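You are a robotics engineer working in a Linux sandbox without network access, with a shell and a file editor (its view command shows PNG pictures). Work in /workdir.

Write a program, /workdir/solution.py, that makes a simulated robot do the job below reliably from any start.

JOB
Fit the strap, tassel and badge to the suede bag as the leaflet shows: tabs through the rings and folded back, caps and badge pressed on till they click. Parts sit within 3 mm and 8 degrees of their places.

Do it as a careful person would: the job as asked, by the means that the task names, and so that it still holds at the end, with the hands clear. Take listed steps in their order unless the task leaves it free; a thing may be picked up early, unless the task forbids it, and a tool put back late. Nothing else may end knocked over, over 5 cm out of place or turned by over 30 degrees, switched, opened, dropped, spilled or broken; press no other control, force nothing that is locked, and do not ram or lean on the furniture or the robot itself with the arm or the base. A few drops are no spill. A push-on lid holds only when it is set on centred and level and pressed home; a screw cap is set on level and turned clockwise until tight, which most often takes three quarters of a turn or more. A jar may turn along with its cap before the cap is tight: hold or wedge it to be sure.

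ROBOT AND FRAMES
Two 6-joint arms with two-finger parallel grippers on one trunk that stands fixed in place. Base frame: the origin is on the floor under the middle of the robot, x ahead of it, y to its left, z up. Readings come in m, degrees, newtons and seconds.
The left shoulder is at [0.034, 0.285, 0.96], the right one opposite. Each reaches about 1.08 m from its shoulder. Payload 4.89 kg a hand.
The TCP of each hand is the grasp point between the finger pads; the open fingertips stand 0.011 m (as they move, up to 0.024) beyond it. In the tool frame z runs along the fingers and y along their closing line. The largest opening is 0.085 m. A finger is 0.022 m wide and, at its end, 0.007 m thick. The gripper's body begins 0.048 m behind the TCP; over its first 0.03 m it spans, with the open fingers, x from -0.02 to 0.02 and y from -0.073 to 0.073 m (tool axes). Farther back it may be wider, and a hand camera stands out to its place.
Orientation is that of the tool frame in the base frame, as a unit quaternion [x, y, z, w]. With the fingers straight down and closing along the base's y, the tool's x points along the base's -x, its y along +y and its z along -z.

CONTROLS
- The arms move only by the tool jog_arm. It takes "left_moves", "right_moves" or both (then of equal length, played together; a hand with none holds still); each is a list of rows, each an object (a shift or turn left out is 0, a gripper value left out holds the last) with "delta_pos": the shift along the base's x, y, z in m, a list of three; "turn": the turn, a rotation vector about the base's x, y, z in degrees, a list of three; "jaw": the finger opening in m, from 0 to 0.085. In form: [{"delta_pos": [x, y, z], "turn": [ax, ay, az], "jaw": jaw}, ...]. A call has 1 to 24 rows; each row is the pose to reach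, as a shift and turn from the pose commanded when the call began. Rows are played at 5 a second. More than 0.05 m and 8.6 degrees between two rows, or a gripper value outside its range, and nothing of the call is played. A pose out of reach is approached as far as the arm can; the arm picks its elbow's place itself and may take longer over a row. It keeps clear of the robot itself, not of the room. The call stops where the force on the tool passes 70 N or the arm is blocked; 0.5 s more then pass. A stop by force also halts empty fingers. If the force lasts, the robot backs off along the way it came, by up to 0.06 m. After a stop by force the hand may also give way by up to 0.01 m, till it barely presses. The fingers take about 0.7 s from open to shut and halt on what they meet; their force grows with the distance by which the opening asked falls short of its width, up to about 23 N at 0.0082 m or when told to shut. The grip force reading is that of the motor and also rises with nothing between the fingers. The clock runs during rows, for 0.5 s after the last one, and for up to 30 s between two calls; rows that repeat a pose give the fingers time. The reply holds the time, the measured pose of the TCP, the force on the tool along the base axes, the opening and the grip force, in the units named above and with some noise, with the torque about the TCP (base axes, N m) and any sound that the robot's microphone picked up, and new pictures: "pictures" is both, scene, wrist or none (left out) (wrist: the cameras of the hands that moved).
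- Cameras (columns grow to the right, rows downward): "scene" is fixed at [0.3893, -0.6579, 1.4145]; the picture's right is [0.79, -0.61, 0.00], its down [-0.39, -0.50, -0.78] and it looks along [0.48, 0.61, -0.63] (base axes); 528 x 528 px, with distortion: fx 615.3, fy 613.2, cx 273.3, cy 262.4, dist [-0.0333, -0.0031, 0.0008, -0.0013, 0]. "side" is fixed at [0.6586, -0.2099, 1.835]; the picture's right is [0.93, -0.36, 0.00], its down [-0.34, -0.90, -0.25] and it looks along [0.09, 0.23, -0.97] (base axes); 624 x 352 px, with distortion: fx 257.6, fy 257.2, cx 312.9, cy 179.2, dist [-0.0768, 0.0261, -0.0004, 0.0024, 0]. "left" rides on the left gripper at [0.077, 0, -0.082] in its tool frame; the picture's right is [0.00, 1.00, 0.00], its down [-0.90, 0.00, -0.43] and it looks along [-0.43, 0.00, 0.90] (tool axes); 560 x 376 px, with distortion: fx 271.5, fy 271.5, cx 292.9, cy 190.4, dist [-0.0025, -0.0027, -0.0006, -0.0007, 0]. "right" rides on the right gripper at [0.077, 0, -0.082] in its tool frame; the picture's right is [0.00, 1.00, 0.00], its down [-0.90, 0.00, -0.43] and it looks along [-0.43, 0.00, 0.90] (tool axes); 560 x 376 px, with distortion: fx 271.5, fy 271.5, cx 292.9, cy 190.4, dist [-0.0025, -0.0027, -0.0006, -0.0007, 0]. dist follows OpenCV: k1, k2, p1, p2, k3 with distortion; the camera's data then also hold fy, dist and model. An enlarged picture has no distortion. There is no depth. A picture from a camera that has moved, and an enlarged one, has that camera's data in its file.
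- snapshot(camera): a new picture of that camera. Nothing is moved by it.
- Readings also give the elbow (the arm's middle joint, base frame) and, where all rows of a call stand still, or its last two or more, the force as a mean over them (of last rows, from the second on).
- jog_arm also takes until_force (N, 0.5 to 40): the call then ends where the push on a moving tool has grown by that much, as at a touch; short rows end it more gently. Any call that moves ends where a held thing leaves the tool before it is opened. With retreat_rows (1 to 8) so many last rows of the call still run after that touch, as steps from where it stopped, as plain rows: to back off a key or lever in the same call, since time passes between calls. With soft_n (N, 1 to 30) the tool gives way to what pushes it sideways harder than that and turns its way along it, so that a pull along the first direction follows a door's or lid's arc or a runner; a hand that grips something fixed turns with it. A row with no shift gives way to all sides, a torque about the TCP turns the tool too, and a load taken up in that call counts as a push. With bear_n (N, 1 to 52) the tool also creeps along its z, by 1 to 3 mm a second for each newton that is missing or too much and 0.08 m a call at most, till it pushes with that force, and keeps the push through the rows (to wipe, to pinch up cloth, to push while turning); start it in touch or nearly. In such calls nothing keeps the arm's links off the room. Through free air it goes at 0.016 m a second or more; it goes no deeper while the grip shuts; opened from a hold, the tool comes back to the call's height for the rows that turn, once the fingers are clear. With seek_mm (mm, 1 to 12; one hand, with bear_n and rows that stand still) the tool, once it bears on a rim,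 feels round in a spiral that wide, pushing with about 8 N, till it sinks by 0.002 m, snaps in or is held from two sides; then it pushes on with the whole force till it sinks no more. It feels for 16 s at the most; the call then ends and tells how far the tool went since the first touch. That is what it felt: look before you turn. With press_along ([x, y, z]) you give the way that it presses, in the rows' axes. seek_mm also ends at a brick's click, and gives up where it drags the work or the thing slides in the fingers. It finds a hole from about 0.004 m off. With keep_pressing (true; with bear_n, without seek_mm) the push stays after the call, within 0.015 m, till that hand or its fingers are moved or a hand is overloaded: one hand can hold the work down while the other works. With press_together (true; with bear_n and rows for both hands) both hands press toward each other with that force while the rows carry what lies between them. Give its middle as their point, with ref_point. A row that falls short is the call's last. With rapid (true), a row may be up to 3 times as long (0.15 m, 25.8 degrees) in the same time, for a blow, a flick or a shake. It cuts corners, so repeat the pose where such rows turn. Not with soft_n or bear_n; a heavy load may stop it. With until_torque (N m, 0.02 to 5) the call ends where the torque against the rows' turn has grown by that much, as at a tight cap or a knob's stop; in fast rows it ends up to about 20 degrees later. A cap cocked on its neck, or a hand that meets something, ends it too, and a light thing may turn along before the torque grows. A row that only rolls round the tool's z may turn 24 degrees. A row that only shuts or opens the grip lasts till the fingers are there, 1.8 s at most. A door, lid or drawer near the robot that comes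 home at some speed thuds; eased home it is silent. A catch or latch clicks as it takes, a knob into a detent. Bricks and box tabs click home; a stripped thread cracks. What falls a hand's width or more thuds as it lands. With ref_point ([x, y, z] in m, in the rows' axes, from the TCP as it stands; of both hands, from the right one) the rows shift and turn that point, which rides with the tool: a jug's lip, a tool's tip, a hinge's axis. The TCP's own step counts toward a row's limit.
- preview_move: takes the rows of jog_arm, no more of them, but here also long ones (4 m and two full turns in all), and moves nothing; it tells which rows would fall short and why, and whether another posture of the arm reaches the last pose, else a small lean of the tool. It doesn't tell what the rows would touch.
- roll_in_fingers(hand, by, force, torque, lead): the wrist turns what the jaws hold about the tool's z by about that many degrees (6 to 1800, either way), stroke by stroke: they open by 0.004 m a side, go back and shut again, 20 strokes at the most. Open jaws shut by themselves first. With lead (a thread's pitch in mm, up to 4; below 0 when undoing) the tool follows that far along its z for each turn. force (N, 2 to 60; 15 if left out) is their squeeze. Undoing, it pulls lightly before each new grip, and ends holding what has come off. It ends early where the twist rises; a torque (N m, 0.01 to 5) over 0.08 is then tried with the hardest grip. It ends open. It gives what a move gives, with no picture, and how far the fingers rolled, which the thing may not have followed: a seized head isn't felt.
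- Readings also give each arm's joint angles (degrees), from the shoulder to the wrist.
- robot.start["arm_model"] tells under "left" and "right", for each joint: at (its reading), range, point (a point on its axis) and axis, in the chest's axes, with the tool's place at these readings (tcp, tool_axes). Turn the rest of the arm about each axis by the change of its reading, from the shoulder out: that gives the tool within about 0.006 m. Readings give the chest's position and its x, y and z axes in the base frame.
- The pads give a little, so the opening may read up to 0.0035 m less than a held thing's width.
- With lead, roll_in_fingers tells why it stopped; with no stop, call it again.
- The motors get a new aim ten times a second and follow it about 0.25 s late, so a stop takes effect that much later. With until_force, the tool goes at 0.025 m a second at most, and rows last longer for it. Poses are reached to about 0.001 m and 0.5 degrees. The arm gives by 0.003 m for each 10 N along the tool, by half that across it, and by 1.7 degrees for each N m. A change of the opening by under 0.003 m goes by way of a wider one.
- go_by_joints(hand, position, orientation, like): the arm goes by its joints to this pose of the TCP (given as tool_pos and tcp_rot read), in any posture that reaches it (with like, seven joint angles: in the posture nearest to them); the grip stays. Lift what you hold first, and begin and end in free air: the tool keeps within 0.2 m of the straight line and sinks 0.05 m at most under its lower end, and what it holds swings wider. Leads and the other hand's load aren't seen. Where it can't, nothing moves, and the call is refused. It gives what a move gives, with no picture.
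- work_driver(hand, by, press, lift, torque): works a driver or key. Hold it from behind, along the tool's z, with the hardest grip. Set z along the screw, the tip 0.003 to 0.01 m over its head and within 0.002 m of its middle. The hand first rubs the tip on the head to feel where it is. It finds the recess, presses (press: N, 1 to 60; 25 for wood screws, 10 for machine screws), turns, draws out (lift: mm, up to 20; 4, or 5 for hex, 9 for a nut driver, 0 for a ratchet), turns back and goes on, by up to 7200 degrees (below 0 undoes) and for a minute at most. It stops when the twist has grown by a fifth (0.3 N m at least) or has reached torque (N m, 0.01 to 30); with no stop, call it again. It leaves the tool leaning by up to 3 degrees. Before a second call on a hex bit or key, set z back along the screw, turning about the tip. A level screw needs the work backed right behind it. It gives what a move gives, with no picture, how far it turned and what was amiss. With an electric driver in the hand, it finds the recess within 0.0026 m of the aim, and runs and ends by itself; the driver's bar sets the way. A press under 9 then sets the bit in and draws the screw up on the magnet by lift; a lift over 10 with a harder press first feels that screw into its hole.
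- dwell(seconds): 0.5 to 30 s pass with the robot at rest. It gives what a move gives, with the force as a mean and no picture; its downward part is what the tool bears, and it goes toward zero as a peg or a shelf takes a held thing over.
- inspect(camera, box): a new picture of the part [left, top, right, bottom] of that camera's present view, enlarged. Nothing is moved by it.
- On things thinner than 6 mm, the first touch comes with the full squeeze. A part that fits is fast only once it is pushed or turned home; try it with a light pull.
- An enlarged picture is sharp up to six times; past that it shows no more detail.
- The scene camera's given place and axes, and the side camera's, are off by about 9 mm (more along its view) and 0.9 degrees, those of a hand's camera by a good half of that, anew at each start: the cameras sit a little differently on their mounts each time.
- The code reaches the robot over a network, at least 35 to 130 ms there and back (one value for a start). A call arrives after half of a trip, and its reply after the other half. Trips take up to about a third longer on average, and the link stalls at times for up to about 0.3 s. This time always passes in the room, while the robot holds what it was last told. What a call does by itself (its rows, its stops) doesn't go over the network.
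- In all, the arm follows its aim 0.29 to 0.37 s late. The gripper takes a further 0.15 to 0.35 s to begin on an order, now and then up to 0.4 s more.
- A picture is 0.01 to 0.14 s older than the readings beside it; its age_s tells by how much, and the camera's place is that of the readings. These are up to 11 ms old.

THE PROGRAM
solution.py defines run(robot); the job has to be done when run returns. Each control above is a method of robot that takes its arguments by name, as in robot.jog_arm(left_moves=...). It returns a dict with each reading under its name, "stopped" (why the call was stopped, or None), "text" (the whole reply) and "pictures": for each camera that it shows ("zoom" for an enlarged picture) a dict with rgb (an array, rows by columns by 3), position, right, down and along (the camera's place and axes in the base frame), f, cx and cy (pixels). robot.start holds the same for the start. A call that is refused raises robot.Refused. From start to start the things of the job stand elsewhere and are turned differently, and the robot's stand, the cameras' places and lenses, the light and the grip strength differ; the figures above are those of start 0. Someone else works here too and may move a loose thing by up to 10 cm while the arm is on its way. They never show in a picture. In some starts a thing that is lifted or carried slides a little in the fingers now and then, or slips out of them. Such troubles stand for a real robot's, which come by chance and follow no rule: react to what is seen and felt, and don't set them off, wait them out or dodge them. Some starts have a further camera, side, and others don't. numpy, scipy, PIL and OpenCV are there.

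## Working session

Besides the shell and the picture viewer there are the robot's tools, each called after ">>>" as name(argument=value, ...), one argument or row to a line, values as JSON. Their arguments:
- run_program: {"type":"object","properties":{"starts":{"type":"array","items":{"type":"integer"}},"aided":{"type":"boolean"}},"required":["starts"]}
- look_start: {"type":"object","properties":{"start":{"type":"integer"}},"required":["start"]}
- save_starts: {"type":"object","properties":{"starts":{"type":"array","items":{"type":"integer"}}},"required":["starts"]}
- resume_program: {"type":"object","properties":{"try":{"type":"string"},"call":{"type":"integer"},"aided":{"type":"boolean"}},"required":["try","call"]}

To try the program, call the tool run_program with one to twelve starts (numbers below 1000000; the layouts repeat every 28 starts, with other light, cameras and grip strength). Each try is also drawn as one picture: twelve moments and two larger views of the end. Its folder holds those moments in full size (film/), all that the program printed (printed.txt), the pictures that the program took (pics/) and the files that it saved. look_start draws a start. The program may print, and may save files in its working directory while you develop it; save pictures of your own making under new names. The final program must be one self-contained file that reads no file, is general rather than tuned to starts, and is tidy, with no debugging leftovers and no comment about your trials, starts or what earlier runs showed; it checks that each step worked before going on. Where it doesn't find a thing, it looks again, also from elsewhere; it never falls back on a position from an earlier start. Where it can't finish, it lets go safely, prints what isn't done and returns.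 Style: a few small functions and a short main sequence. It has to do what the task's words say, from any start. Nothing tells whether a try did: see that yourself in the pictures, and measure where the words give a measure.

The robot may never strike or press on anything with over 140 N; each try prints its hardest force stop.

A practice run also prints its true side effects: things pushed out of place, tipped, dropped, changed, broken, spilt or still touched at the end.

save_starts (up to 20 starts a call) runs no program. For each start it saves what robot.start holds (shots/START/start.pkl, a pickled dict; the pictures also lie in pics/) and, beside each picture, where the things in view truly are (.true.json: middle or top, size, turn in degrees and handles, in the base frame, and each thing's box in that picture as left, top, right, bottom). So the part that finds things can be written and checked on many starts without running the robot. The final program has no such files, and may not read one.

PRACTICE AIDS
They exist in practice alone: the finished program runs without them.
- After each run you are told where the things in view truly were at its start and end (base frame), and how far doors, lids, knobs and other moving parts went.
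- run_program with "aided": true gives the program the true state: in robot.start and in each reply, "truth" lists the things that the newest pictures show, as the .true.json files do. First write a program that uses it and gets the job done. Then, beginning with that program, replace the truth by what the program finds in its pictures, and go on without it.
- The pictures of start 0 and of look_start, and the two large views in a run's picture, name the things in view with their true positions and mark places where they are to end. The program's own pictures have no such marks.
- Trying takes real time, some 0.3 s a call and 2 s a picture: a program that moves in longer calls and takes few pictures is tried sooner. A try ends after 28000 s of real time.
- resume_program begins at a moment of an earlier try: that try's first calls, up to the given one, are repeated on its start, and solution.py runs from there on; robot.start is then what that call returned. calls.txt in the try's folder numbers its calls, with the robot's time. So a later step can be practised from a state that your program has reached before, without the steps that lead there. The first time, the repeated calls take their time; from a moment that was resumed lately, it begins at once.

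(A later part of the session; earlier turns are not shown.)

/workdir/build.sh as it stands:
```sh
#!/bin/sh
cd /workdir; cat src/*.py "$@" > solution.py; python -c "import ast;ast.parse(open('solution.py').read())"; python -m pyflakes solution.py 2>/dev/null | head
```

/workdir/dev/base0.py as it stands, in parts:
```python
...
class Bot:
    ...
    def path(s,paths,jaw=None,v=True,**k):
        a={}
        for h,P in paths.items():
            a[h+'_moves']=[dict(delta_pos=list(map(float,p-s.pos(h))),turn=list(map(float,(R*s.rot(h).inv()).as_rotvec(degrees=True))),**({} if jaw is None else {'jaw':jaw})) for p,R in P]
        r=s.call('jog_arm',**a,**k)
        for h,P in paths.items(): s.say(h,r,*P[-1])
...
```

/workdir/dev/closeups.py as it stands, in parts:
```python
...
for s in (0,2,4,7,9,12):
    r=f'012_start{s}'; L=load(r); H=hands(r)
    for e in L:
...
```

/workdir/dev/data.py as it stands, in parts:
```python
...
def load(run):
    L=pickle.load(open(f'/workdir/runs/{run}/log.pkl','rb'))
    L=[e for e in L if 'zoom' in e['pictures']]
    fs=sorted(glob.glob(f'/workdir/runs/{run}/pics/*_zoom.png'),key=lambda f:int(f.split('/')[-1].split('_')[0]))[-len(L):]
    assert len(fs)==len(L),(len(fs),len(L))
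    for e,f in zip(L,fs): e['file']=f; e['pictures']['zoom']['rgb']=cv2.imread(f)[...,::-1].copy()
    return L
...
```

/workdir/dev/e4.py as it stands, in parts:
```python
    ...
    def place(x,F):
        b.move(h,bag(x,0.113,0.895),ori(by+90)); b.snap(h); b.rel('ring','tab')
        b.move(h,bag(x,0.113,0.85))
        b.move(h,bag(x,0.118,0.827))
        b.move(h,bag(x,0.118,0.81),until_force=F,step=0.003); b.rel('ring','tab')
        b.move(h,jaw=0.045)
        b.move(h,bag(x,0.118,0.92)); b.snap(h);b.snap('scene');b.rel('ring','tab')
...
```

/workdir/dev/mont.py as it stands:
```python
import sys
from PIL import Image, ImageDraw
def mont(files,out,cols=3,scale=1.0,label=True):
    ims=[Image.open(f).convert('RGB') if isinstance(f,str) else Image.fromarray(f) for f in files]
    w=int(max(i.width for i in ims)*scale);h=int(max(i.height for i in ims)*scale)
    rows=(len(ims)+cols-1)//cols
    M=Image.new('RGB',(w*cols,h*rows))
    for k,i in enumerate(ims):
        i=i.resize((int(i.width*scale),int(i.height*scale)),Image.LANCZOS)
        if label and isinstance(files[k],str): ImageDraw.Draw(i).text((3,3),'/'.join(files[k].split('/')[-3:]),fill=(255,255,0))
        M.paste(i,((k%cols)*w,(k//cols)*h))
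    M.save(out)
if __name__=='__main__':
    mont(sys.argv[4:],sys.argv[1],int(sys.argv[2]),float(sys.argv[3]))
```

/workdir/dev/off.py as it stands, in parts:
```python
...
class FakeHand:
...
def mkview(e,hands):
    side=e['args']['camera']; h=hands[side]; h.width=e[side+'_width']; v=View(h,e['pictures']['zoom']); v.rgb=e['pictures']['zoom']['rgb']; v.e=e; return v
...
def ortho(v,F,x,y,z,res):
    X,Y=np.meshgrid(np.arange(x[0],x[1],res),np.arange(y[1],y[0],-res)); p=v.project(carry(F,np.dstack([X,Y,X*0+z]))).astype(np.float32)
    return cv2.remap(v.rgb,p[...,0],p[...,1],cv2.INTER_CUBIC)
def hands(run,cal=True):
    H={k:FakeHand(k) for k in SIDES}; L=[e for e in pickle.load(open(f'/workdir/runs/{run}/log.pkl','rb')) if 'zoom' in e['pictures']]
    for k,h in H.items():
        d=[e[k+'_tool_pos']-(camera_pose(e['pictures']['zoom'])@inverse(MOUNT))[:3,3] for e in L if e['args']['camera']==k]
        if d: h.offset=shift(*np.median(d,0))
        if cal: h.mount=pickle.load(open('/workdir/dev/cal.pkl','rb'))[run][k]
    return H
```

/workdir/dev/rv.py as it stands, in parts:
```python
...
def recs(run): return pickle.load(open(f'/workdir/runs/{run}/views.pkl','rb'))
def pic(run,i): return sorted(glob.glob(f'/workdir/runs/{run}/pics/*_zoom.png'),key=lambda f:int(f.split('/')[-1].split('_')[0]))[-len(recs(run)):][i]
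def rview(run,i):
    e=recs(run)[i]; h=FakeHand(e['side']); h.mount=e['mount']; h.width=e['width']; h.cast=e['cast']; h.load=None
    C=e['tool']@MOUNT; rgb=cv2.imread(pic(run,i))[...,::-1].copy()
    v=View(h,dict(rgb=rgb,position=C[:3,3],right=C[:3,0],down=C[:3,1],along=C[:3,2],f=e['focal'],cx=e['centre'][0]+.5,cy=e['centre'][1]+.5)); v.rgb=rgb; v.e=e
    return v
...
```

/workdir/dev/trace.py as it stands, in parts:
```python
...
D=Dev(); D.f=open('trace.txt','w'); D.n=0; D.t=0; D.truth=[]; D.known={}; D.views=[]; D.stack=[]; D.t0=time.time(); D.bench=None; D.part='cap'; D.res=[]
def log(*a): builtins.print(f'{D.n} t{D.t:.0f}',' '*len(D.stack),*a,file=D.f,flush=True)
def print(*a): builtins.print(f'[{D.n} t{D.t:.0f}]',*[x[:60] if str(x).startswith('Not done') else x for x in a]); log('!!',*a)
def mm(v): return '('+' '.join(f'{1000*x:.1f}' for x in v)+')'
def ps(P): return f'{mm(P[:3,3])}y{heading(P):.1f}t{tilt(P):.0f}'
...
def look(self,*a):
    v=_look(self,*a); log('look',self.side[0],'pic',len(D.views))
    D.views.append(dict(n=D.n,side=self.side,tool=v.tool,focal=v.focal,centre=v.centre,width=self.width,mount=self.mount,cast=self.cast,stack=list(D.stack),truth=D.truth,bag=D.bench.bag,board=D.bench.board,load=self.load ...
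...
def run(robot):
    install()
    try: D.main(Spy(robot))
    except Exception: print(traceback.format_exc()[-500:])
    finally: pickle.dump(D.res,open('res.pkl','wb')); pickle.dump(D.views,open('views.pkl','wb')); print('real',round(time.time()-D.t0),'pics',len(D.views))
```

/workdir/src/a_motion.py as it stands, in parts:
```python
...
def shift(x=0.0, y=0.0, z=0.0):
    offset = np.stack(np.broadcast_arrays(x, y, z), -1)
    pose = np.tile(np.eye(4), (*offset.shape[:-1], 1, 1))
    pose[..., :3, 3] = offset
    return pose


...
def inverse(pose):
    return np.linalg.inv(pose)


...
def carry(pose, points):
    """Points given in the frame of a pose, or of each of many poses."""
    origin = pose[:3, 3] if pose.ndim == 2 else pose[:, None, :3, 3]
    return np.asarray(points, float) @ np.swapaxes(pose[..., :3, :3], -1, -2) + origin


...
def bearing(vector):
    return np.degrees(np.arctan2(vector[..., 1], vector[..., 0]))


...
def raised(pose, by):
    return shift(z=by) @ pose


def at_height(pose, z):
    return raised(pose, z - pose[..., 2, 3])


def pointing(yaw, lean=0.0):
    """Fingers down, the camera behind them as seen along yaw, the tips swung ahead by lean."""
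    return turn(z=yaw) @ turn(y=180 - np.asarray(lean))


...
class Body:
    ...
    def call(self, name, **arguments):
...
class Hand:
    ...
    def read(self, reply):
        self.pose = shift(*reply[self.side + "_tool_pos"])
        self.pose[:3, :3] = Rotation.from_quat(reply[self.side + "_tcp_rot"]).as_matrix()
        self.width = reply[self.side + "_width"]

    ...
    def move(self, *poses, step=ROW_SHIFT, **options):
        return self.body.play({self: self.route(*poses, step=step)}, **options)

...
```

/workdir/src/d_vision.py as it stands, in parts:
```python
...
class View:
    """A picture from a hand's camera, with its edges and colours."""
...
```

View /workdir/v/a.png

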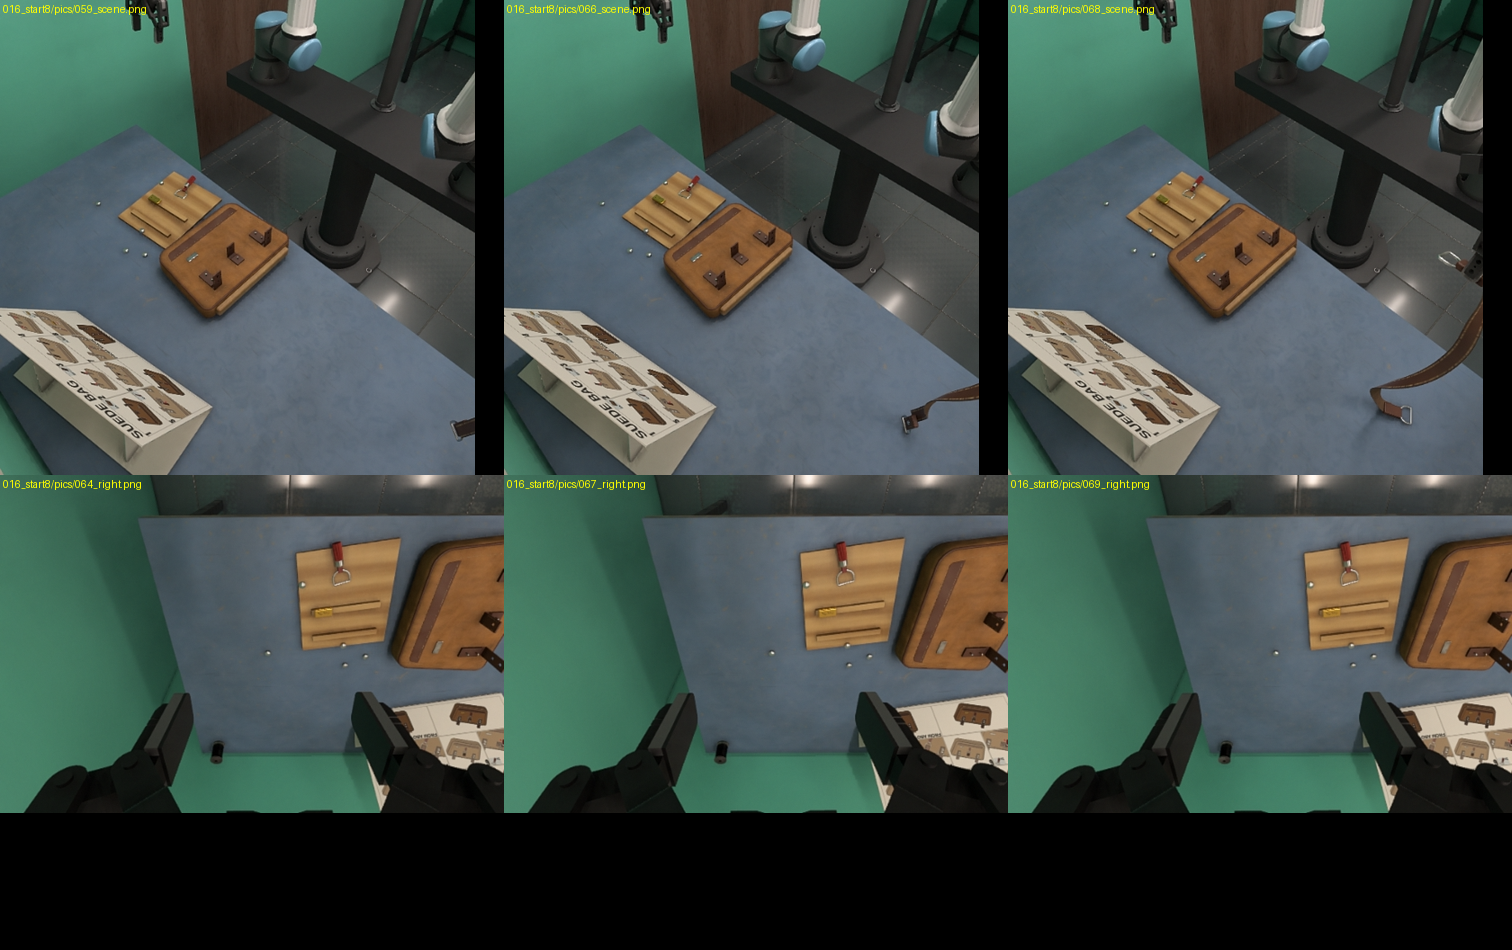

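```bash
cd /workdir && cat > dev/x.py <<'E'
D.stop='fold'
def rings():
    o='; '.join(f"{mm(t['centre'])}y{t.get('yaw')}t{t.get('tilt')}" for t in D.truth if 'ring' in t['name'])
    for t in D.truth:
        if 'shoulder' in t['name']:
            c=np.array([v for k,v in t.items() if 'corner' in k][0]); o+=f' ends {bearing(c[0]-c[3]):.0f}@{c[0,2]:.2f} {bearing(c[1]-c[2]):.0f}@{c[1,2]:.2f}'
    return o
def pay_out(bench,hand,place):
    R=bench.body.right
    goal=place@hand.load.grip
    top=shift(0.68,0.55,1.32)@shift(*-goal[:3,3])@goal
    halfway = shift(*(goal - top)[:3, 3] / 2) @ top
    hand.move(raised(hand.pose, 0.1), at_height(halfway, 1.1), *[top] * 8, step=0.03); log('top',ps(hand.pose),rings())
    R.move(shift(0.7,0.1,1.0)@pointing(90,62))
    for i in range(3):
        R.look(); bench.body.call('dwell',seconds=0.5); log('top',rings())
    for k in range(1,7):
        hand.move(shift(0.015*k,-0.06*k,-0.02-0.02*k)@top,step=0.02); R.look(); log('low',ps(hand.pose),rings())
    raise Exception('done')
E
./build.sh dev/trace.py dev/x.py; sed -i 's/print(traceback.format_exc()\[-500:\])/print(traceback.format_exc()[-400:] if "Exception: done" not in traceback.format_exc() else "")/' dev/trace.py;  ./build.sh dev/trace.py dev/x.py
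```

```text
(no output)
```

>>> run_program(
  starts=[1,8,4,7],
  aided=true,
)

```text
start 1: the program ran to its end; ended at 98 s after 62 calls; force stops 0; side effects: sb ring right is still touched; sb strap is still touched; picture: runs/017_start1/film.png
truly, at the start (base frame, m): tan suede bag middle [0.767, 0.021, 0.775], turned -81.0 degrees; red tassel middle [0.626, -0.216, 0.751], turned 21.0 degrees; strap ring middle [0.677, 0.345, 0.745], turned -179.0 degrees; strap ring middle [0.763, 0.272, 0.745], turned -153.0 degrees; rivet cap middle [0.698, -0.246, 0.754], turned -86.0 degrees; rivet cap middle [0.907, -0.324, 0.745], turned 97.0 degrees; rivet cap middle [0.891, -0.215, 0.747], turned 163.0 degrees; rivet cap middle [0.725, -0.418, 0.754], turned -171.0 degrees; rivet cap middle [0.814, -0.251, 0.754], turned -20.0 degrees; brass badge middle [0.78, -0.37, 0.761], turned -90.0 degrees; rivet board middle [0.768, -0.32, 0.749], turned -90.0 degrees; middle leather tab middle [0.791, 0.024, 0.821], turned to 0.0 degrees (shut 90.0, open 0.0); left leather tab middle [0.824, 0.12, 0.831], turned to -0.0 degrees (shut 90.0, open 0.0); looped shoulder strap middle [0.761, 0.226, 0.757], its own corners [[0.665, 0.329, 0.745], [0.781, 0.264, 0.746], [0.76, 0.253, 0.746], [0.689, 0.329, 0.745]], 75% lying open; right leather tab middle [0.85, -0.058, 0.831], turned to -0.0 degrees (shut 90.0, open 0.0)
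truly, at the end (base frame, m): tan suede bag middle [0.766, -0.012, 0.775], turned 0.0 degrees; red tassel middle [0.626, -0.216, 0.751], turned 21.0 degrees; strap ring middle [0.74, 0.431, 0.746], turned 2.0 degrees; strap ring middle [0.77, 0.175, 1.162], turned 0.0 degrees; rivet cap middle [0.698, -0.246, 0.754], turned -86.0 degrees; rivet cap middle [0.907, -0.324, 0.745], turned 97.0 degrees; rivet cap middle [0.891, -0.215, 0.747], turned 163.0 degrees; rivet cap middle [0.814, -0.251, 0.754], turned -20.0 degrees; brass badge middle [0.78, -0.37, 0.761], turned -90.0 degrees; left leather tab middle [0.676, 0.059, 0.831], turned to 0.2 degrees (shut 90.0, open 0.0); looped shoulder strap middle [0.747, 0.289, 0.942], its own corners [[0.753, 0.415, 0.745], [0.759, 0.189, 1.162], [0.78, 0.193, 1.162], [0.729, 0.414, 0.745]], 48% lying open; middle leather tab middle [0.766, 0.013, 0.821], turned to -0.9 degrees (shut 90.0, open 0.0); right leather tab middle [0.856, 0.058, 0.831], turned to 0.0 degrees (shut 90.0, open 0.0)
truly, parts that move: middle leather tab turns from 90 (shut) to 0 (open) degrees: 0 at the start, -0.9 to 1.2 on the way, -0.9 at the end; left leather tab turns from 90 (shut) to 0 (open) degrees: -0 at the start, -0 to 0.2 on the way, 0.2 at the end; right leather tab turns from 90 (shut) to 0 (open) degrees: -0 at the start, -0 to -0 on the way, 0 at the end
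[62 t98] 
[62 t98] real 93 pics 27

start 8: the program ran to its end; ended at 115 s after 66 calls; force stops 0; side effects: sb ring right is still touched; sb strap is still touched; picture: runs/017_start8/film.png
truly, at the start (base frame, m): tan suede bag middle [0.851, 0.073, 0.775], turned 178.0 degrees; red tassel middle [0.652, -0.214, 0.756], turned 108.0 degrees; strap ring middle [0.75, 0.505, 0.745], turned 159.0 degrees; strap ring middle [0.661, 0.3, 0.745], turned -166.0 degrees; rivet cap middle [0.894, -0.103, 0.745], turned -77.0 degrees; rivet cap middle [0.923, -0.151, 0.745], turned -171.0 degrees; rivet cap middle [0.852, -0.171, 0.754], turned 109.0 degrees; rivet cap middle [0.881, -0.357, 0.745], turned -46.0 degrees; rivet cap middle [0.695, -0.285, 0.754], turned -67.0 degrees; brass badge middle [0.756, -0.234, 0.761], turned -82.0 degrees; looped shoulder strap middle [0.691, 0.293, 0.76], its own corners [[0.733, 0.494, 0.745], [0.677, 0.288, 0.746], [0.653, 0.282, 0.746], [0.755, 0.485, 0.745]], 79% lying open; rivet board middle [0.737, -0.186, 0.749], turned -82.0 degrees; right leather tab middle [0.758, 0.006, 0.831], turned to -0.0 degrees (shut 90.0, open 0.0); middle leather tab middle [0.85, 0.049, 0.821], turned to 0.0 degrees (shut 90.0, open 0.0)
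truly, at the end (base frame, m): tan suede bag middle [0.751, 0.063, 0.775], turned 1.0 degrees; red tassel middle [0.652, -0.214, 0.756], turned 108.0 degrees; strap ring middle [0.693, 0.437, 0.745], turned -149.0 degrees; strap ring middle [0.771, 0.177, 1.159], turned 1.0 degrees; rivet cap middle [0.894, -0.103, 0.745], turned -77.0 degrees; rivet cap middle [0.923, -0.151, 0.745], turned -171.0 degrees; rivet cap middle [0.852, -0.171, 0.754], turned 109.0 degrees; rivet cap middle [0.881, -0.357, 0.745], turned -46.0 degrees; rivet cap middle [0.695, -0.285, 0.754], turned -67.0 degrees; brass badge middle [0.756, -0.234, 0.761], turned -82.0 degrees; left leather tab middle [0.659, 0.132, 0.831], turned to 0.3 degrees (shut 90.0, open 0.0); middle leather tab middle [0.75, 0.088, 0.821], turned to -0.4 degrees (shut 90.0, open 0.0); right leather tab middle [0.839, 0.136, 0.831], turned to 0.2 degrees (shut 90.0, open 0.0); looped shoulder strap middle [0.738, 0.316, 0.95], its own corners [[0.691, 0.417, 0.745], [0.76, 0.191, 1.16], [0.781, 0.196, 1.16], [0.711, 0.429, 0.745]], 57% lying open; rivet board middle [0.737, -0.186, 0.749], turned -82.0 degrees
truly, parts that move: right leather tab turns from 90 (shut) to 0 (open) degrees: -0 at the start, -0 to 0.2 on the way, 0.2 at the end; middle leather tab turns from 90 (shut) to 0 (open) degrees: 0 at the start, -0.4 to 1.9 on the way, -0.4 at the end; left leather tab turns from 90 (shut) to 0 (open) degrees: -0 at the start, -0 to 0.3 on the way, 0.3 at the end
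[66 t115] 
[66 t115] real 113 pics 28

start 4: the program ran to its end; ended at 103 s after 64 calls; force stops 0; side effects: sb ring left is still touched; sb strap is still touched; picture: runs/017_start4/film.png
truly, at the start (base frame, m): tan suede bag middle [0.774, 0.112, 0.775], turned 1.0 degrees; red tassel middle [0.747, -0.113, 0.747], turned -133.0 degrees; strap ring middle [0.811, 0.607, 0.745], turned 141.0 degrees; strap ring middle [0.663, 0.403, 0.756], turned 120.0 degrees; rivet cap middle [0.997, -0.236, 0.745], turned -175.0 degrees; rivet cap middle [0.925, -0.173, 0.745], turned 19.0 degrees; rivet cap middle [0.961, -0.252, 0.745], turned 80.0 degrees; rivet cap middle [0.756, -0.386, 0.745], turned -146.0 degrees; rivet cap middle [0.911, -0.059, 0.745], turned 171.0 degrees; brass badge middle [0.805, -0.318, 0.761], turned -91.0 degrees; left leather tab middle [0.683, 0.181, 0.831], turned to 0.0 degrees (shut 90.0, open 0.0); middle leather tab middle [0.773, 0.136, 0.821], turned to -0.0 degrees (shut 90.0, open 0.0); right leather tab middle [0.863, 0.184, 0.831], turned to 0.0 degrees (shut 90.0, open 0.0); looped shoulder strap middle [0.767, 0.452, 0.754], its own corners [[0.792, 0.602, 0.745], [0.67, 0.416, 0.743], [0.668, 0.42, 0.766], [0.811, 0.587, 0.746]], 67% lying open
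truly, at the end (base frame, m): tan suede bag middle [0.757, 0.072, 0.775], turned -9.0 degrees; red tassel middle [0.747, -0.113, 0.747], turned -133.0 degrees; strap ring middle [0.767, 0.175, 1.16], turned -9.0 degrees; strap ring middle [0.716, 0.418, 0.746], turned 20.0 degrees; rivet cap middle [0.997, -0.236, 0.745], turned -175.0 degrees; rivet cap middle [0.925, -0.173, 0.745], turned 19.0 degrees; rivet cap middle [0.961, -0.252, 0.745], turned 80.0 degrees; rivet cap middle [0.911, -0.059, 0.745], turned 171.0 degrees; brass badge middle [0.805, -0.318, 0.761], turned -91.0 degrees; left leather tab middle [0.68, 0.156, 0.831], turned to 0.0 degrees (shut 90.0, open 0.0); middle leather tab middle [0.761, 0.097, 0.821], turned to -0.1 degrees (shut 90.0, open 0.0); looped shoulder strap middle [0.769, 0.286, 0.938], its own corners [[0.781, 0.192, 1.161], [0.71, 0.399, 0.745], [0.733, 0.407, 0.745], [0.759, 0.191, 1.161]], 50% lying open; right leather tab middle [0.857, 0.128, 0.831], turned to 0.0 degrees (shut 90.0, open 0.0)
truly, parts that move: left leather tab turns from 90 (shut) to 0 (open) degrees: 0 at the start, 0 to 0 on the way, 0 at the end; middle leather tab turns from 90 (shut) to 0 (open) degrees: -0 at the start, -0.3 to 0.1 on the way, -0.1 at the end; right leather tab turns from 90 (shut) to 0 (open) degrees: 0 at the start, 0 to 0 on the way, 0 at the end
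[64 t103] 
[64 t103] real 98 pics 28

start 7: the program ran to its end; ended at 115 s after 68 calls; force stops 0; side effects: sb ring right is still touched; sb strap is still touched; picture: runs/017_start7/film.png
truly, at the start (base frame, m): tan suede bag middle [0.9, -0.088, 0.775], turned 94.0 degrees; red tassel middle [0.671, -0.134, 0.747], turned -161.0 degrees; strap ring middle [0.686, 0.378, 0.745], turned 9.0 degrees; strap ring middle [0.764, 0.318, 0.745], turned 122.0 degrees; rivet cap middle [0.744, -0.247, 0.745], turned -30.0 degrees; rivet cap middle [0.97, -0.278, 0.745], turned 150.0 degrees; rivet cap middle [0.745, -0.145, 0.745], turned 176.0 degrees; rivet cap middle [0.998, -0.4, 0.745], turned 59.0 degrees; rivet cap middle [0.851, -0.369, 0.754], turned 97.0 degrees; brass badge middle [0.798, -0.465, 0.761], turned -99.0 degrees; looped shoulder strap middle [0.643, 0.303, 0.766], its own corners [[0.695, 0.395, 0.745], [0.757, 0.3, 0.745], [0.744, 0.32, 0.745], [0.672, 0.392, 0.745]], 100% lying open; right leather tab middle [0.823, -0.003, 0.831], turned to 0.0 degrees (shut 90.0, open 0.0); left leather tab middle [0.837, -0.183, 0.831], turned to 0.0 degrees (shut 90.0, open 0.0); rivet board middle [0.795, -0.414, 0.749], turned -99.0 degrees; middle leather tab middle [0.876, -0.089, 0.821], turned to -0.0 degrees (shut 90.0, open 0.0)
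truly, at the end (base frame, m): tan suede bag middle [0.78, 0.043, 0.775], turned -9.0 degrees; red tassel middle [0.671, -0.134, 0.747], turned -161.0 degrees; strap ring middle [0.701, 0.432, 0.745], turned -150.0 degrees; strap ring middle [0.769, 0.176, 1.162], turned -9.0 degrees; rivet cap middle [0.744, -0.247, 0.745], turned -30.0 degrees; rivet cap middle [0.97, -0.278, 0.745], turned 150.0 degrees; rivet cap middle [0.745, -0.145, 0.745], turned 176.0 degrees; rivet cap middle [0.998, -0.4, 0.745], turned 59.0 degrees; rivet cap middle [0.851, -0.369, 0.754], turned 97.0 degrees; brass badge middle [0.798, -0.465, 0.761], turned -99.0 degrees; left leather tab middle [0.703, 0.127, 0.831], turned to -0.0 degrees (shut 90.0, open 0.0); middle leather tab middle [0.784, 0.067, 0.821], turned to -0.3 degrees (shut 90.0, open 0.0); looped shoulder strap middle [0.75, 0.313, 0.951], its own corners [[0.699, 0.412, 0.745], [0.761, 0.192, 1.163], [0.782, 0.194, 1.162], [0.719, 0.424, 0.745]], 56% lying open; right leather tab middle [0.88, 0.098, 0.831], turned to 0.1 degrees (shut 90.0, open 0.0)
truly, parts that move: right leather tab turns from 90 (shut) to 0 (open) degrees: 0 at the start, 0 to 0.1 on the way, 0.1 at the end; left leather tab turns from 90 (shut) to 0 (open) degrees: 0 at the start, 0 to 0 on the way, -0 at the end; middle leather tab turns from 90 (shut) to 0 (open) degrees: -0 at the start, -0.6 to -0 on the way, -0.3 at the end
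[68 t115] 
[68 t115] real 108 pics 27
```

```bash
cd /workdir && for s in 1 8 4 7; do echo $s; grep -h " top \| low " runs/017_start$s/trace.txt | sed 's/\.0//g' | cut -c1-200; done
```

```text
1
43 t82    top (679.3 550.4 1319.9)y89.8t180 (644 624 798)y85t92; (679 536 1301)y-1t0 ends -73@1.30 -91@1.30
46 t87    top (689 549 795)y-77t91; (679 536 1301)y-1t0 ends -24@0.81 -21@1.23
48 t88    top (677 540 795)y-79t89; (679 536 1301)y-1t0 ends -29@0.81 -25@1.23
50 t89    top (663 574 794)y-79t89; (679 536 1301)y-1t0 ends -21@1.30 -40@1.24
52 t90    low (695.4 490.8 1280.8)y-269.7t180 (692 547 767)y-51t124; (695 476 1261)y0t0 ends -106@0.91 -79@1.26
54 t92    low (710.4 429.2 1259.4)y89.8t180 (705 529 757)y-16t148; (710 415 1240)y0t0 ends -109@0.91 -84@1.24
56 t94    low (725.1 370.4 1240.8)y-269.6t180 (715 512 750)y-3t160; (725 356 1222)y0t1 ends -84@1.22 -85@1.22
58 t95    low (739.7 309 1219.2)y89.9t180 (715 502 748)y-2t164; (740 294 1200)y0t0 ends -81@1.20 -82@1.20
60 t97    low (754.8 250.8 1200.4)y89.9t180 (732 455 746)y1t179; (755 236 1181)y0t0 ends -83@1.18 -83@1.18
62 t98    low (769.7 189.4 1180.6)y-269.6t180 (740 431 746)y2t180; (770 175 1162)y0t1 ends -82@1.16 -83@1.16
8
47 t97    top (676 549.9 1318.8)y-268.9t180 (639 589 795)y155t90; (676 536 1300)y1t1 ends -72@1.30 -79@1.30
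50 t102    top (662 565 793)y97t90; (676 536 1300)y1t1 ends 9@0.93 -30@15
52 t104    top (653 569 793)y86t90; (676 536 1300)y1t1 ends -9@0.93 -38@15
54 t105    top (654 578 794)y104t91; (676 536 1300)y1t1 ends -10@1.30 -31@12
56 t106    low (697.8 489.3 1281.6)y-268.4t180 (657 541 774)y144t59; (698 475 1262)y2t0 ends -43@1.26 -47@0.96
58 t108    low (711.7 430.1 1260.2)y-268.9t180 (681 508 759)y-134t27; (712 416 1241)y1t0 ends -61@1.24 -73@1.24
60 t110    low (723.9 369.6 1239)y-268.9t179 (683 485 752)y-145t13; (724 356 1220)y1t1 ends -64@1.22 -72@1.22
62 t111    low (739.9 309.2 1221.2)y-268.9t180 (688 456 747)y-149t3; (740 295 1202)y1t0 ends -71@1.20 -72@1.20
64 t113    low (755 249.2 1201)y-268.4t180 (691 445 745)y-147t0; (756 235 1182)y2t1 ends -72@1.18 -73@1.18
66 t115    low (770.3 191.2 1178.8)y-268.9t180 (693 437 745)y-149t0; (771 177 1159)y1t1 ends -73@1.16 -73@1.16
4
45 t86    top (680.9 548.1 1318)y81.1t180 (678 533 1299)y-9t1; (686 652 798)y98t88 ends 3@1.30 -31@0.97
48 t91    top (678 533 1299)y-9t1; (670 627 795)y173t83 ends 3@1.30 -18@17
50 t93    top (678 533 1299)y-9t1; (672 606 793)y170t86 ends 3@1.30 -14@17
52 t94    top (678 533 1299)y-9t1; (669 565 792)y84t92 ends -94@1.30 -69@0.99
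54 t95    low (694.2 489.8 1280.8)y81.1t180 (692 475 1262)y-9t1; (716 526 767)y63t122 ends -95@1.26 -57@0.92
56 t97    low (710.1 431.9 1260.8)y81.1t180 (708 417 1241)y-9t0; (706 508 757)y29t148 ends -95@1.24 -81@0.89
58 t98    low (724.5 368.7 1240)y81.1t180 (722 354 1221)y-9t1; (705 500 749)y22t161 ends -82@1.22 -83@1.22
60 t100    low (740.3 311.1 1219.8)y81.1t180 (738 296 1201)y-9t0; (706 494 748)y22t163 ends -80@1.20 -81@1.20
62 t102    low (755.2 250.2 1199.7)y81.1t180 (753 235 1181)y-9t0; (712 443 746)y20t180 ends -77@1.18 -78@1.18
64 t103    low (769.2 190.1 1179.9)y81.1t180 (767 175 1160)y-9t1; (716 418 746)y20t180 ends -77@1.16 -77@1.16
7
49 t98    top (678.2 552.2 1322.1)y81.1t180 (688 535 798)y138t95; (676 538 1303)y-9t0 ends -90@1.30 -95@0.88
52 t103    top (697 584 796)y-65t92; (676 538 1303)y-9t0 ends -38@1.30 -56@0.81
54 t104    top (694 600 796)y-59t94; (676 538 1303)y-9t0 ends -54@1.30 -50@0.81
56 t105    top (692 604 797)y-71t94; (676 538 1303)y-9t0 ends -57@1.30 -69@1.30
58 t107    low (695 488.5 1276.8)y81.1t180 (689 523 770)y-125t52; (693 475 1257)y-9t0 ends -71@1.26 -60@0.82
60 t108    low (712.6 430.1 1260.8)y80.5t180 (690 504 759)y-143t27; (710 416 1241)y-10t1 ends -63@1.24 -79@1.24
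62 t110    low (725.2 369.6 1239.3)y81.1t180 (692 483 752)y-149t12; (723 356 1220)y-9t0 ends -71@1.22 -76@1.22
64 t112    low (739.9 309.9 1220.4)y81.1t180 (697 454 746)y-149t1; (737 296 1201)y-9t0 ends -74@1.20 -75@1.20
66 t114    low (754.3 249.6 1200.5)y80.5t180 (698 445 745)y-149t0; (751 236 1181)y-10t1 ends -74@1.18 -75@1.18
68 t115    low (771 190.1 1181.4)y81t180 (701 432 745)y-150t0; (769 176 1162)y-9t1 ends -74@1.16 -75@1.16
```

```bash
cd /workdir && python - <<'E'
import sys; sys.path.insert(0,'dev')
from rv import *
ims=[]
for s in (1,8,4,7):
    r=f'017_start{s}'; n=len(recs(r))
    for i in (n-9,n-7,n-6,n-5):
        im=cv2.imread(pic(r,i))[...,::-1]; h,w=im.shape[:2]; ims.append(np.ascontiguousarray(im[:int(h*.8),int(w*.32):int(w*.68)]))
print(h,w)
mont(ims,'v/a.png',8,0.85)
e=recs('017_start1')[-8]
print([t for t in e['truth'] if 'shoulder' in t['name']][0].keys())
E
```

```text
375 560
dict_keys(['name', 'centre', 'corners', 'top_z', 'own_corners', 'lies_open'])
```

View /workdir/v/a.png

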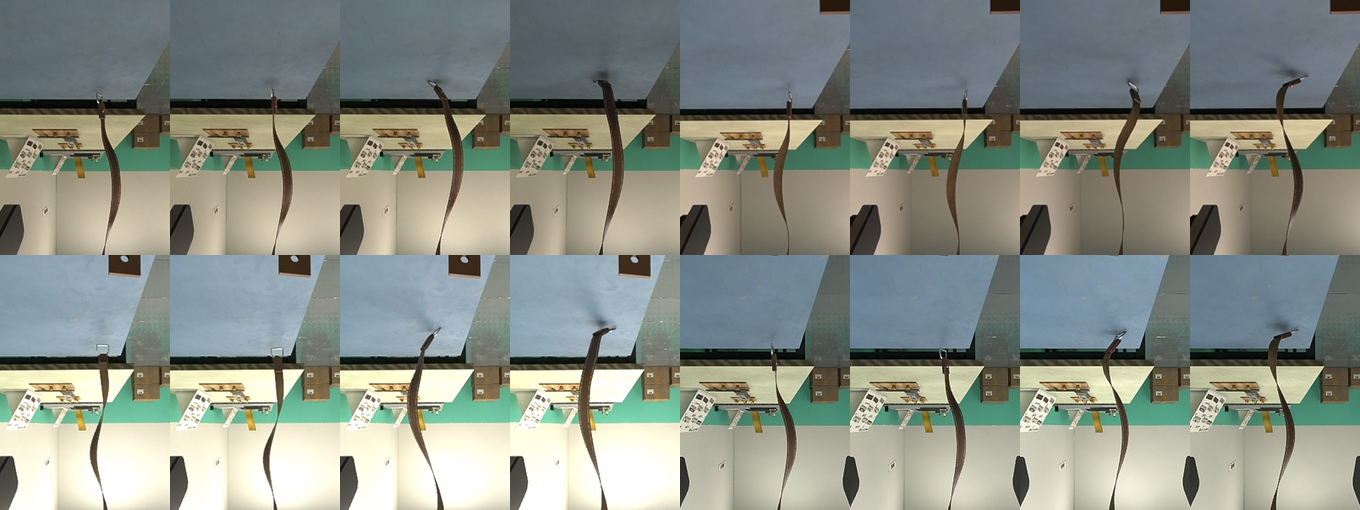

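```bash
cd /workdir && python - <<'E'
import sys; sys.path.insert(0,'dev')
from rv import *
from PIL import Image, ImageDraw
ims=[]
for r in ['013_start5','014_start2','014_start3','014_start4','014_start8','014_start13','015_start7','015_start9']:
    for e in recs(r)[::-1]:
        s=[t for t in e['truth'] if 'shoulder' in t['name']]
        if s: break
    c=carry(inverse(e['bag']),s[0]['own_corners'])
    print(r,'left end at x',c[[0,3],0].round(3),'right end at',c[[1,2],0].round(3))
    f=sorted(glob.glob(f'runs/{r}/film/*.png'))[-1]
    im=Image.open(f).convert('RGB').crop((120,0,520,400)); ImageDraw.Draw(im).text((5,5),r+(' OWN' if c[0,0]<0 else ' SWAPPED'),fill=(255,255,0)); ims.append(np.array(im))
mont(ims,'v/a.png',4,1.0)
E
```

```text
013_start5 left end at x [-0.077 -0.1  ] right end at [0.083 0.107]
014_start2 left end at x [-0.078 -0.102] right end at [0.079 0.103]
014_start3 left end at x [-0.078 -0.101] right end at [0.08  0.104]
014_start4 left end at x [0.102 0.078] right end at [-0.102 -0.077]
014_start8 left end at x [0.106 0.084] right end at [-0.105 -0.082]
014_start13 left end at x [0.102 0.078] right end at [-0.102 -0.078]
015_start7 left end at x [-0.079 -0.103] right end at [0.078 0.102]
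015_start9 left end at x [-0.08  -0.104] right end at [0.083 0.107]
```

View /workdir/v/a.png

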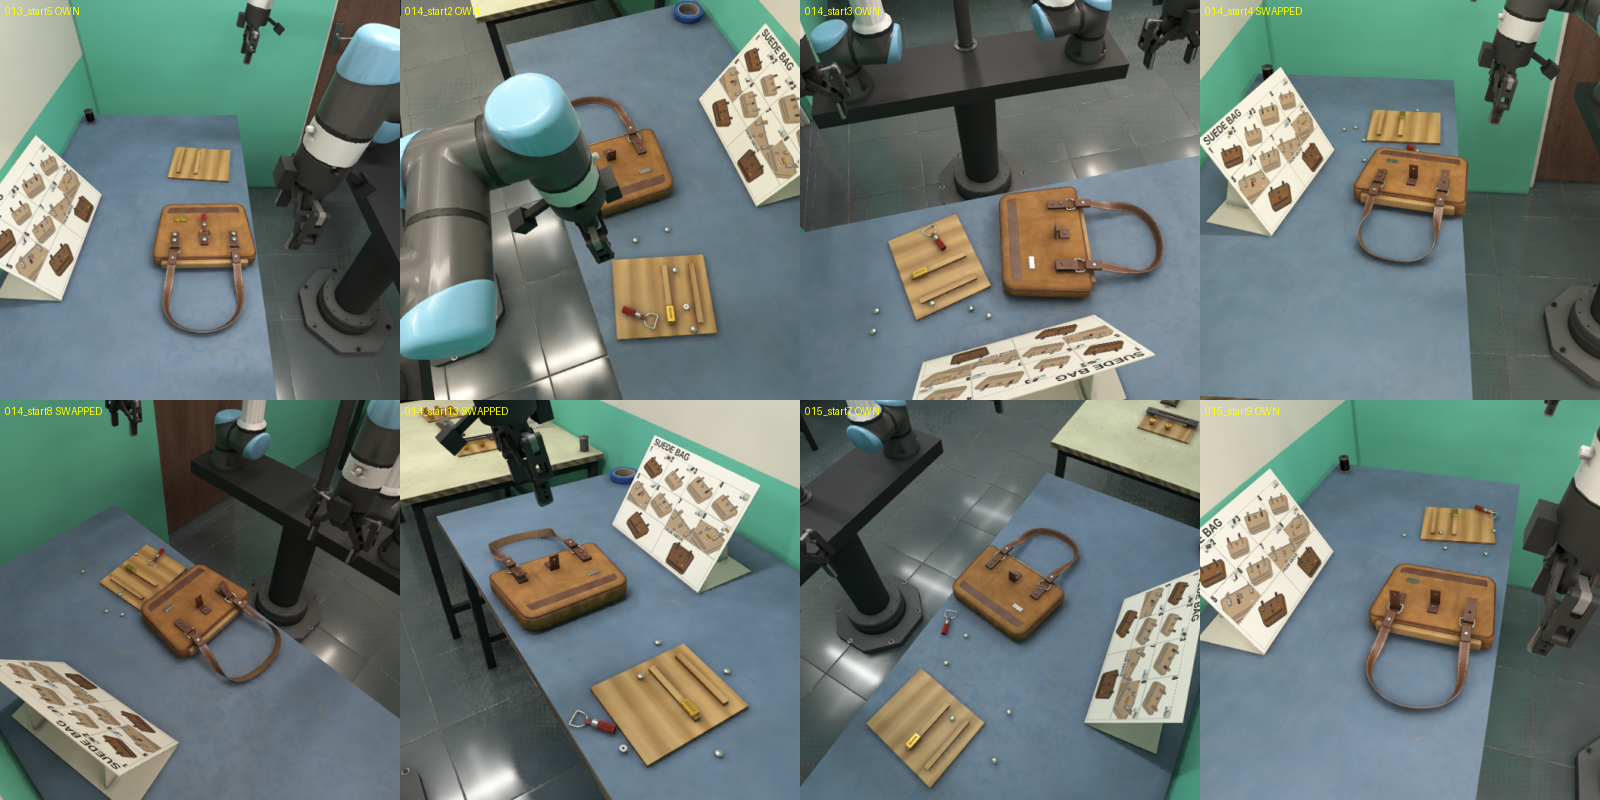

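```bash
cd /workdir && ls shots | xargs; ls -d runs/01[2-7]* | xargs -n1 basename | xargs; ls shots/0 shots/0/pics | xargs; cat dev/off.py; cat dev/data.py
```

```text
0 1 10 11 12 13 2 3 4 5 6 7 8 9
012_start0 012_start10 012_start12 012_start13 012_start2 012_start4 012_start7 012_start9 013_start2 013_start3 013_start5 013_start8 014_start1 014_start13 014_start2 014_start3 014_start4 014_start7 014_start8 014_start9 015_start1 015_start4 015_start7 015_start8 015_start9 016_start1 016_start8 017_start1 017_start4 017_start7 017_start8
shots/0: pics start.pkl shots/0/pics: 000_left.json 000_left.png 000_left.true.json 000_right.json 000_right.png 000_right.true.json 000_scene.json 000_scene.png 000_scene.true.json 000_side.json 000_side.png 000_side.true.json
# offline helpers
from data import *
globals().update(lib())
SIDES={'left':1,'right':-1}
class FakeHand:
    def __init__(s,side): s.side=side; s.offset=np.eye(4); s.mount=MOUNT.copy(); s.width=0.085; s.cast=np.zeros(2)
def mkview(e,hands):
    side=e['args']['camera']; h=hands[side]; h.width=e[side+'_width']; v=View(h,e['pictures']['zoom']); v.rgb=e['pictures']['zoom']['rgb']; v.e=e; return v
def tpose(t): return shift(*t['centre'])@turn(z=t['yaw'])
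def things(e,n): return [t for t in e['truth'] if n in t['name']]
def tbag(e): return at_height(tpose(things(e,'bag')[0])@shift(y=-0.005),0)
def draw(v,items,scale=1,edges=False,mask=True):
    im=cv2.resize(v.rgb,None,fx=scale,fy=scale,interpolation=cv2.INTER_CUBIC)
    if mask:
        m=cv2.resize(np.uint8(v.clear),None,fx=scale,fy=scale,interpolation=0); im[cv2.morphologyEx(m,cv2.MORPH_GRADIENT,np.ones((2,2)))>0]=(0,255,255)
    if edges:
        for p in v.places[:-1]: im[int((p[1]+.5)*scale),int((p[0]+.5)*scale)]=(255,255,0)
    for shape,pose in items:
        rim,shown,pl,wt,miss=v.match(shape,pose[None])
        for p,m in zip(v.pixels(rim[0][shown[0]]),miss[0][shown[0]]):
            cv2.circle(im,(int(((p[0]+.5)*scale-.5)*16),int(((p[1]+.5)*scale-.5)*16)),14,(0,255,0) if m<0.0003 else (255,0,255),-1,cv2.LINE_AA,4)
    return im
def ortho(v,F,x,y,z,res):
    X,Y=np.meshgrid(np.arange(x[0],x[1],res),np.arange(y[1],y[0],-res)); p=v.project(carry(F,np.dstack([X,Y,X*0+z]))).astype(np.float32)
    return cv2.remap(v.rgb,p[...,0],p[...,1],cv2.INTER_CUBIC)
def hands(run,cal=True):
    H={k:FakeHand(k) for k in SIDES}; L=[e for e in pickle.load(open(f'/workdir/runs/{run}/log.pkl','rb')) if 'zoom' in e['pictures']]
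    for k,h in H.items():
        d=[e[k+'_tool_pos']-(camera_pose(e['pictures']['zoom'])@inverse(MOUNT))[:3,3] for e in L if e['args']['camera']==k]
        if d: h.offset=shift(*np.median(d,0))
        if cal: h.mount=pickle.load(open('/workdir/dev/cal.pkl','rb'))[run][k]
    return H
import pickle,cv2,numpy as np,glob,sys,time
sys.path.insert(0,'/workdir/dev'); from mont import mont
np.set_printoptions(precision=4,suppress=True,linewidth=200)
def load(run):
    L=pickle.load(open(f'/workdir/runs/{run}/log.pkl','rb'))
    L=[e for e in L if 'zoom' in e['pictures']]
    fs=sorted(glob.glob(f'/workdir/runs/{run}/pics/*_zoom.png'),key=lambda f:int(f.split('/')[-1].split('_')[0]))[-len(L):]
    assert len(fs)==len(L),(len(fs),len(L))
    for e,f in zip(L,fs): e['file']=f; e['pictures']['zoom']['rgb']=cv2.imread(f)[...,::-1].copy()
    return L
def lib():
    g={}
    for f in sorted(glob.glob('/workdir/src/*.py')): exec(compile(open(f).read(),f,'exec'),g)
    return g
S12=(0,2,4,7,9,10,12,13)
```

```bash
cd /workdir && cat > /tmp/s1.py <<'E'
import sys; sys.path.insert(0,'/workdir/dev')
from rv import *
import json
ims=[]
for s in range(14):
    st=pickle.load(open(f'/workdir/shots/{s}/start.pkl','rb'))
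    T=sum([ (lambda j: j if isinstance(j,list) else j.get('things',[]))(json.load(open(f))) for f in glob.glob(f'/workdir/shots/{s}/pics/*.true.json')],[])
    t=[t for t in T if 'shoulder' in t['name']][0]; c=np.array(t['own_corners'])
    rs=[r for r in sorted(glob.glob(f'/workdir/runs/01[3-7]_start{s}'))]
    if rs: v=rview(rs[0].split('/')[-1],0)
    elif s in S12:
        r=f'012_start{s}'; v=mkview([e for e in load(r) if e['args']['camera']=='left'][0],hands(r))
    else:
        p=st['pictures']['left']; v=View(FakeHand('left'),p); v.rgb=np.array(p['rgb'])
    m=(np.array(t['centre'])*2+c.mean(0))/3; F=shift(m[0],m[1],0); R=0.19; res=0.0012
    im=ortho(v,F,(-R,R),(-R,R),0.75,res)
    for k,lab in (([0,3],'L'),([1,2],'R')):
        q=c[k].mean(0)-m; cv2.putText(im,lab,(int((q[0]+R)/res)+14,int((R-q[1])/res)),0,0.6,(255,255,0),2)
    cv2.putText(im,str(s),(4,20),0,0.7,(255,255,255),2); ims.append(im)
mont(ims,'/workdir/v/a.png',5,1.0)
E
python /tmp/s1.py
```

```text
Traceback (most recent call last):
  File "/tmp/s1.py", line 8, in <module>
    t=[t for t in T if 'shoulder' in t['name']][0]; c=np.array(t['own_corners'])
      ~~~~~~~~~~~~~~~~~~~~~~~~~~~~~~~~~~~~~~~~~^^^
IndexError: list index out of range
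```

```bash
cd /workdir && head -c 300 shots/0/pics/000_left.true.json; cat dev/tab.py
```

```text
{"time_s": 0.0, "things": [{"name": "tan suede bag", "centre": [0.793, 0.036, 0.775], "size": [0.31, 0.229, 0.07], "yaw": -171.0, "tilt": 0, "foot_top_z": [0.74, 0.809], "box": [125, 184, 283, 329]}, {"name": "red tassel", "centre": [0.925, -0.384, 0.752], "size": [0.04, 0.087, 0.016], "yaw": -135.0import pickle,sys,json,glob
for s in map(int,sys.argv[1:]):
    d=pickle.load(open(f'shots/{s}/start.pkl','rb'))
    T={}
    for f in glob.glob(f'shots/{s}/pics/*.true.json'):
        for t in json.load(open(f))['things']: T[(t['name'],tuple(t['centre']))]=t
    print('==',s,list(d['pictures']),d['left_tool_pos'],d['right_tool_pos'],d['chest position'])
    o=[]
    for k in sorted(T):
        t=T[k]
        if 'tab' in t['name']: continue
        o.append(f"{t['name'].split()[-1]} {t['centre'][0]:.3f},{t['centre'][1]:.3f},{t['centre'][2]:.3f} y{t.get('yaw')} t{t.get('tilt')}")
    print(' | '.join(o))
```

```bash
cd /workdir && python - <<'E'
s=open('/tmp/s1.py').read()
s=s.replace("    t=[t for t in T if 'shoulder' in t['name']][0]; c=np.array(t['own_corners'])\n","")
s=s.replace("    m=(np.array","    T=(v.e['truth'] if hasattr(v,'e') else [])+T\n    t=[t for t in T if 'shoulder' in t['name']]\n    if not t: print('none',s); continue\n    t=t[0]; c=np.array(t['own_corners'])\n    m=(np.array")
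open('/tmp/s1.py','w').write(s)
E
python /tmp/s1.py
```

```text
none 0Traceback (most recent call last):
  File "/tmp/s1.py", line 11, in <module>
    r=f'012_start{s}'; v=mkview([e for e in load(r) if e['args']['camera']=='left'][0],hands(r))
                                                                                       ~~~~~^^^
  File "/workdir/dev/off.py", line 31, in hands
    if cal: h.mount=pickle.load(open('/workdir/dev/cal.pkl','rb'))[run][k]
                    ~~~~~~~~~~~~~~~~~~~~~~~~~~~~~~~~~~~~~~~~~~~~~~^^^^^
KeyError: '012_start10'
```

```bash
cd /workdir && sed -i "s/hands(r))/hands(r,False)); T=sum([e['truth'] for e in load(r)],[])/" /tmp/s1.py && python /tmp/s1.py
```

```text
none 11
```

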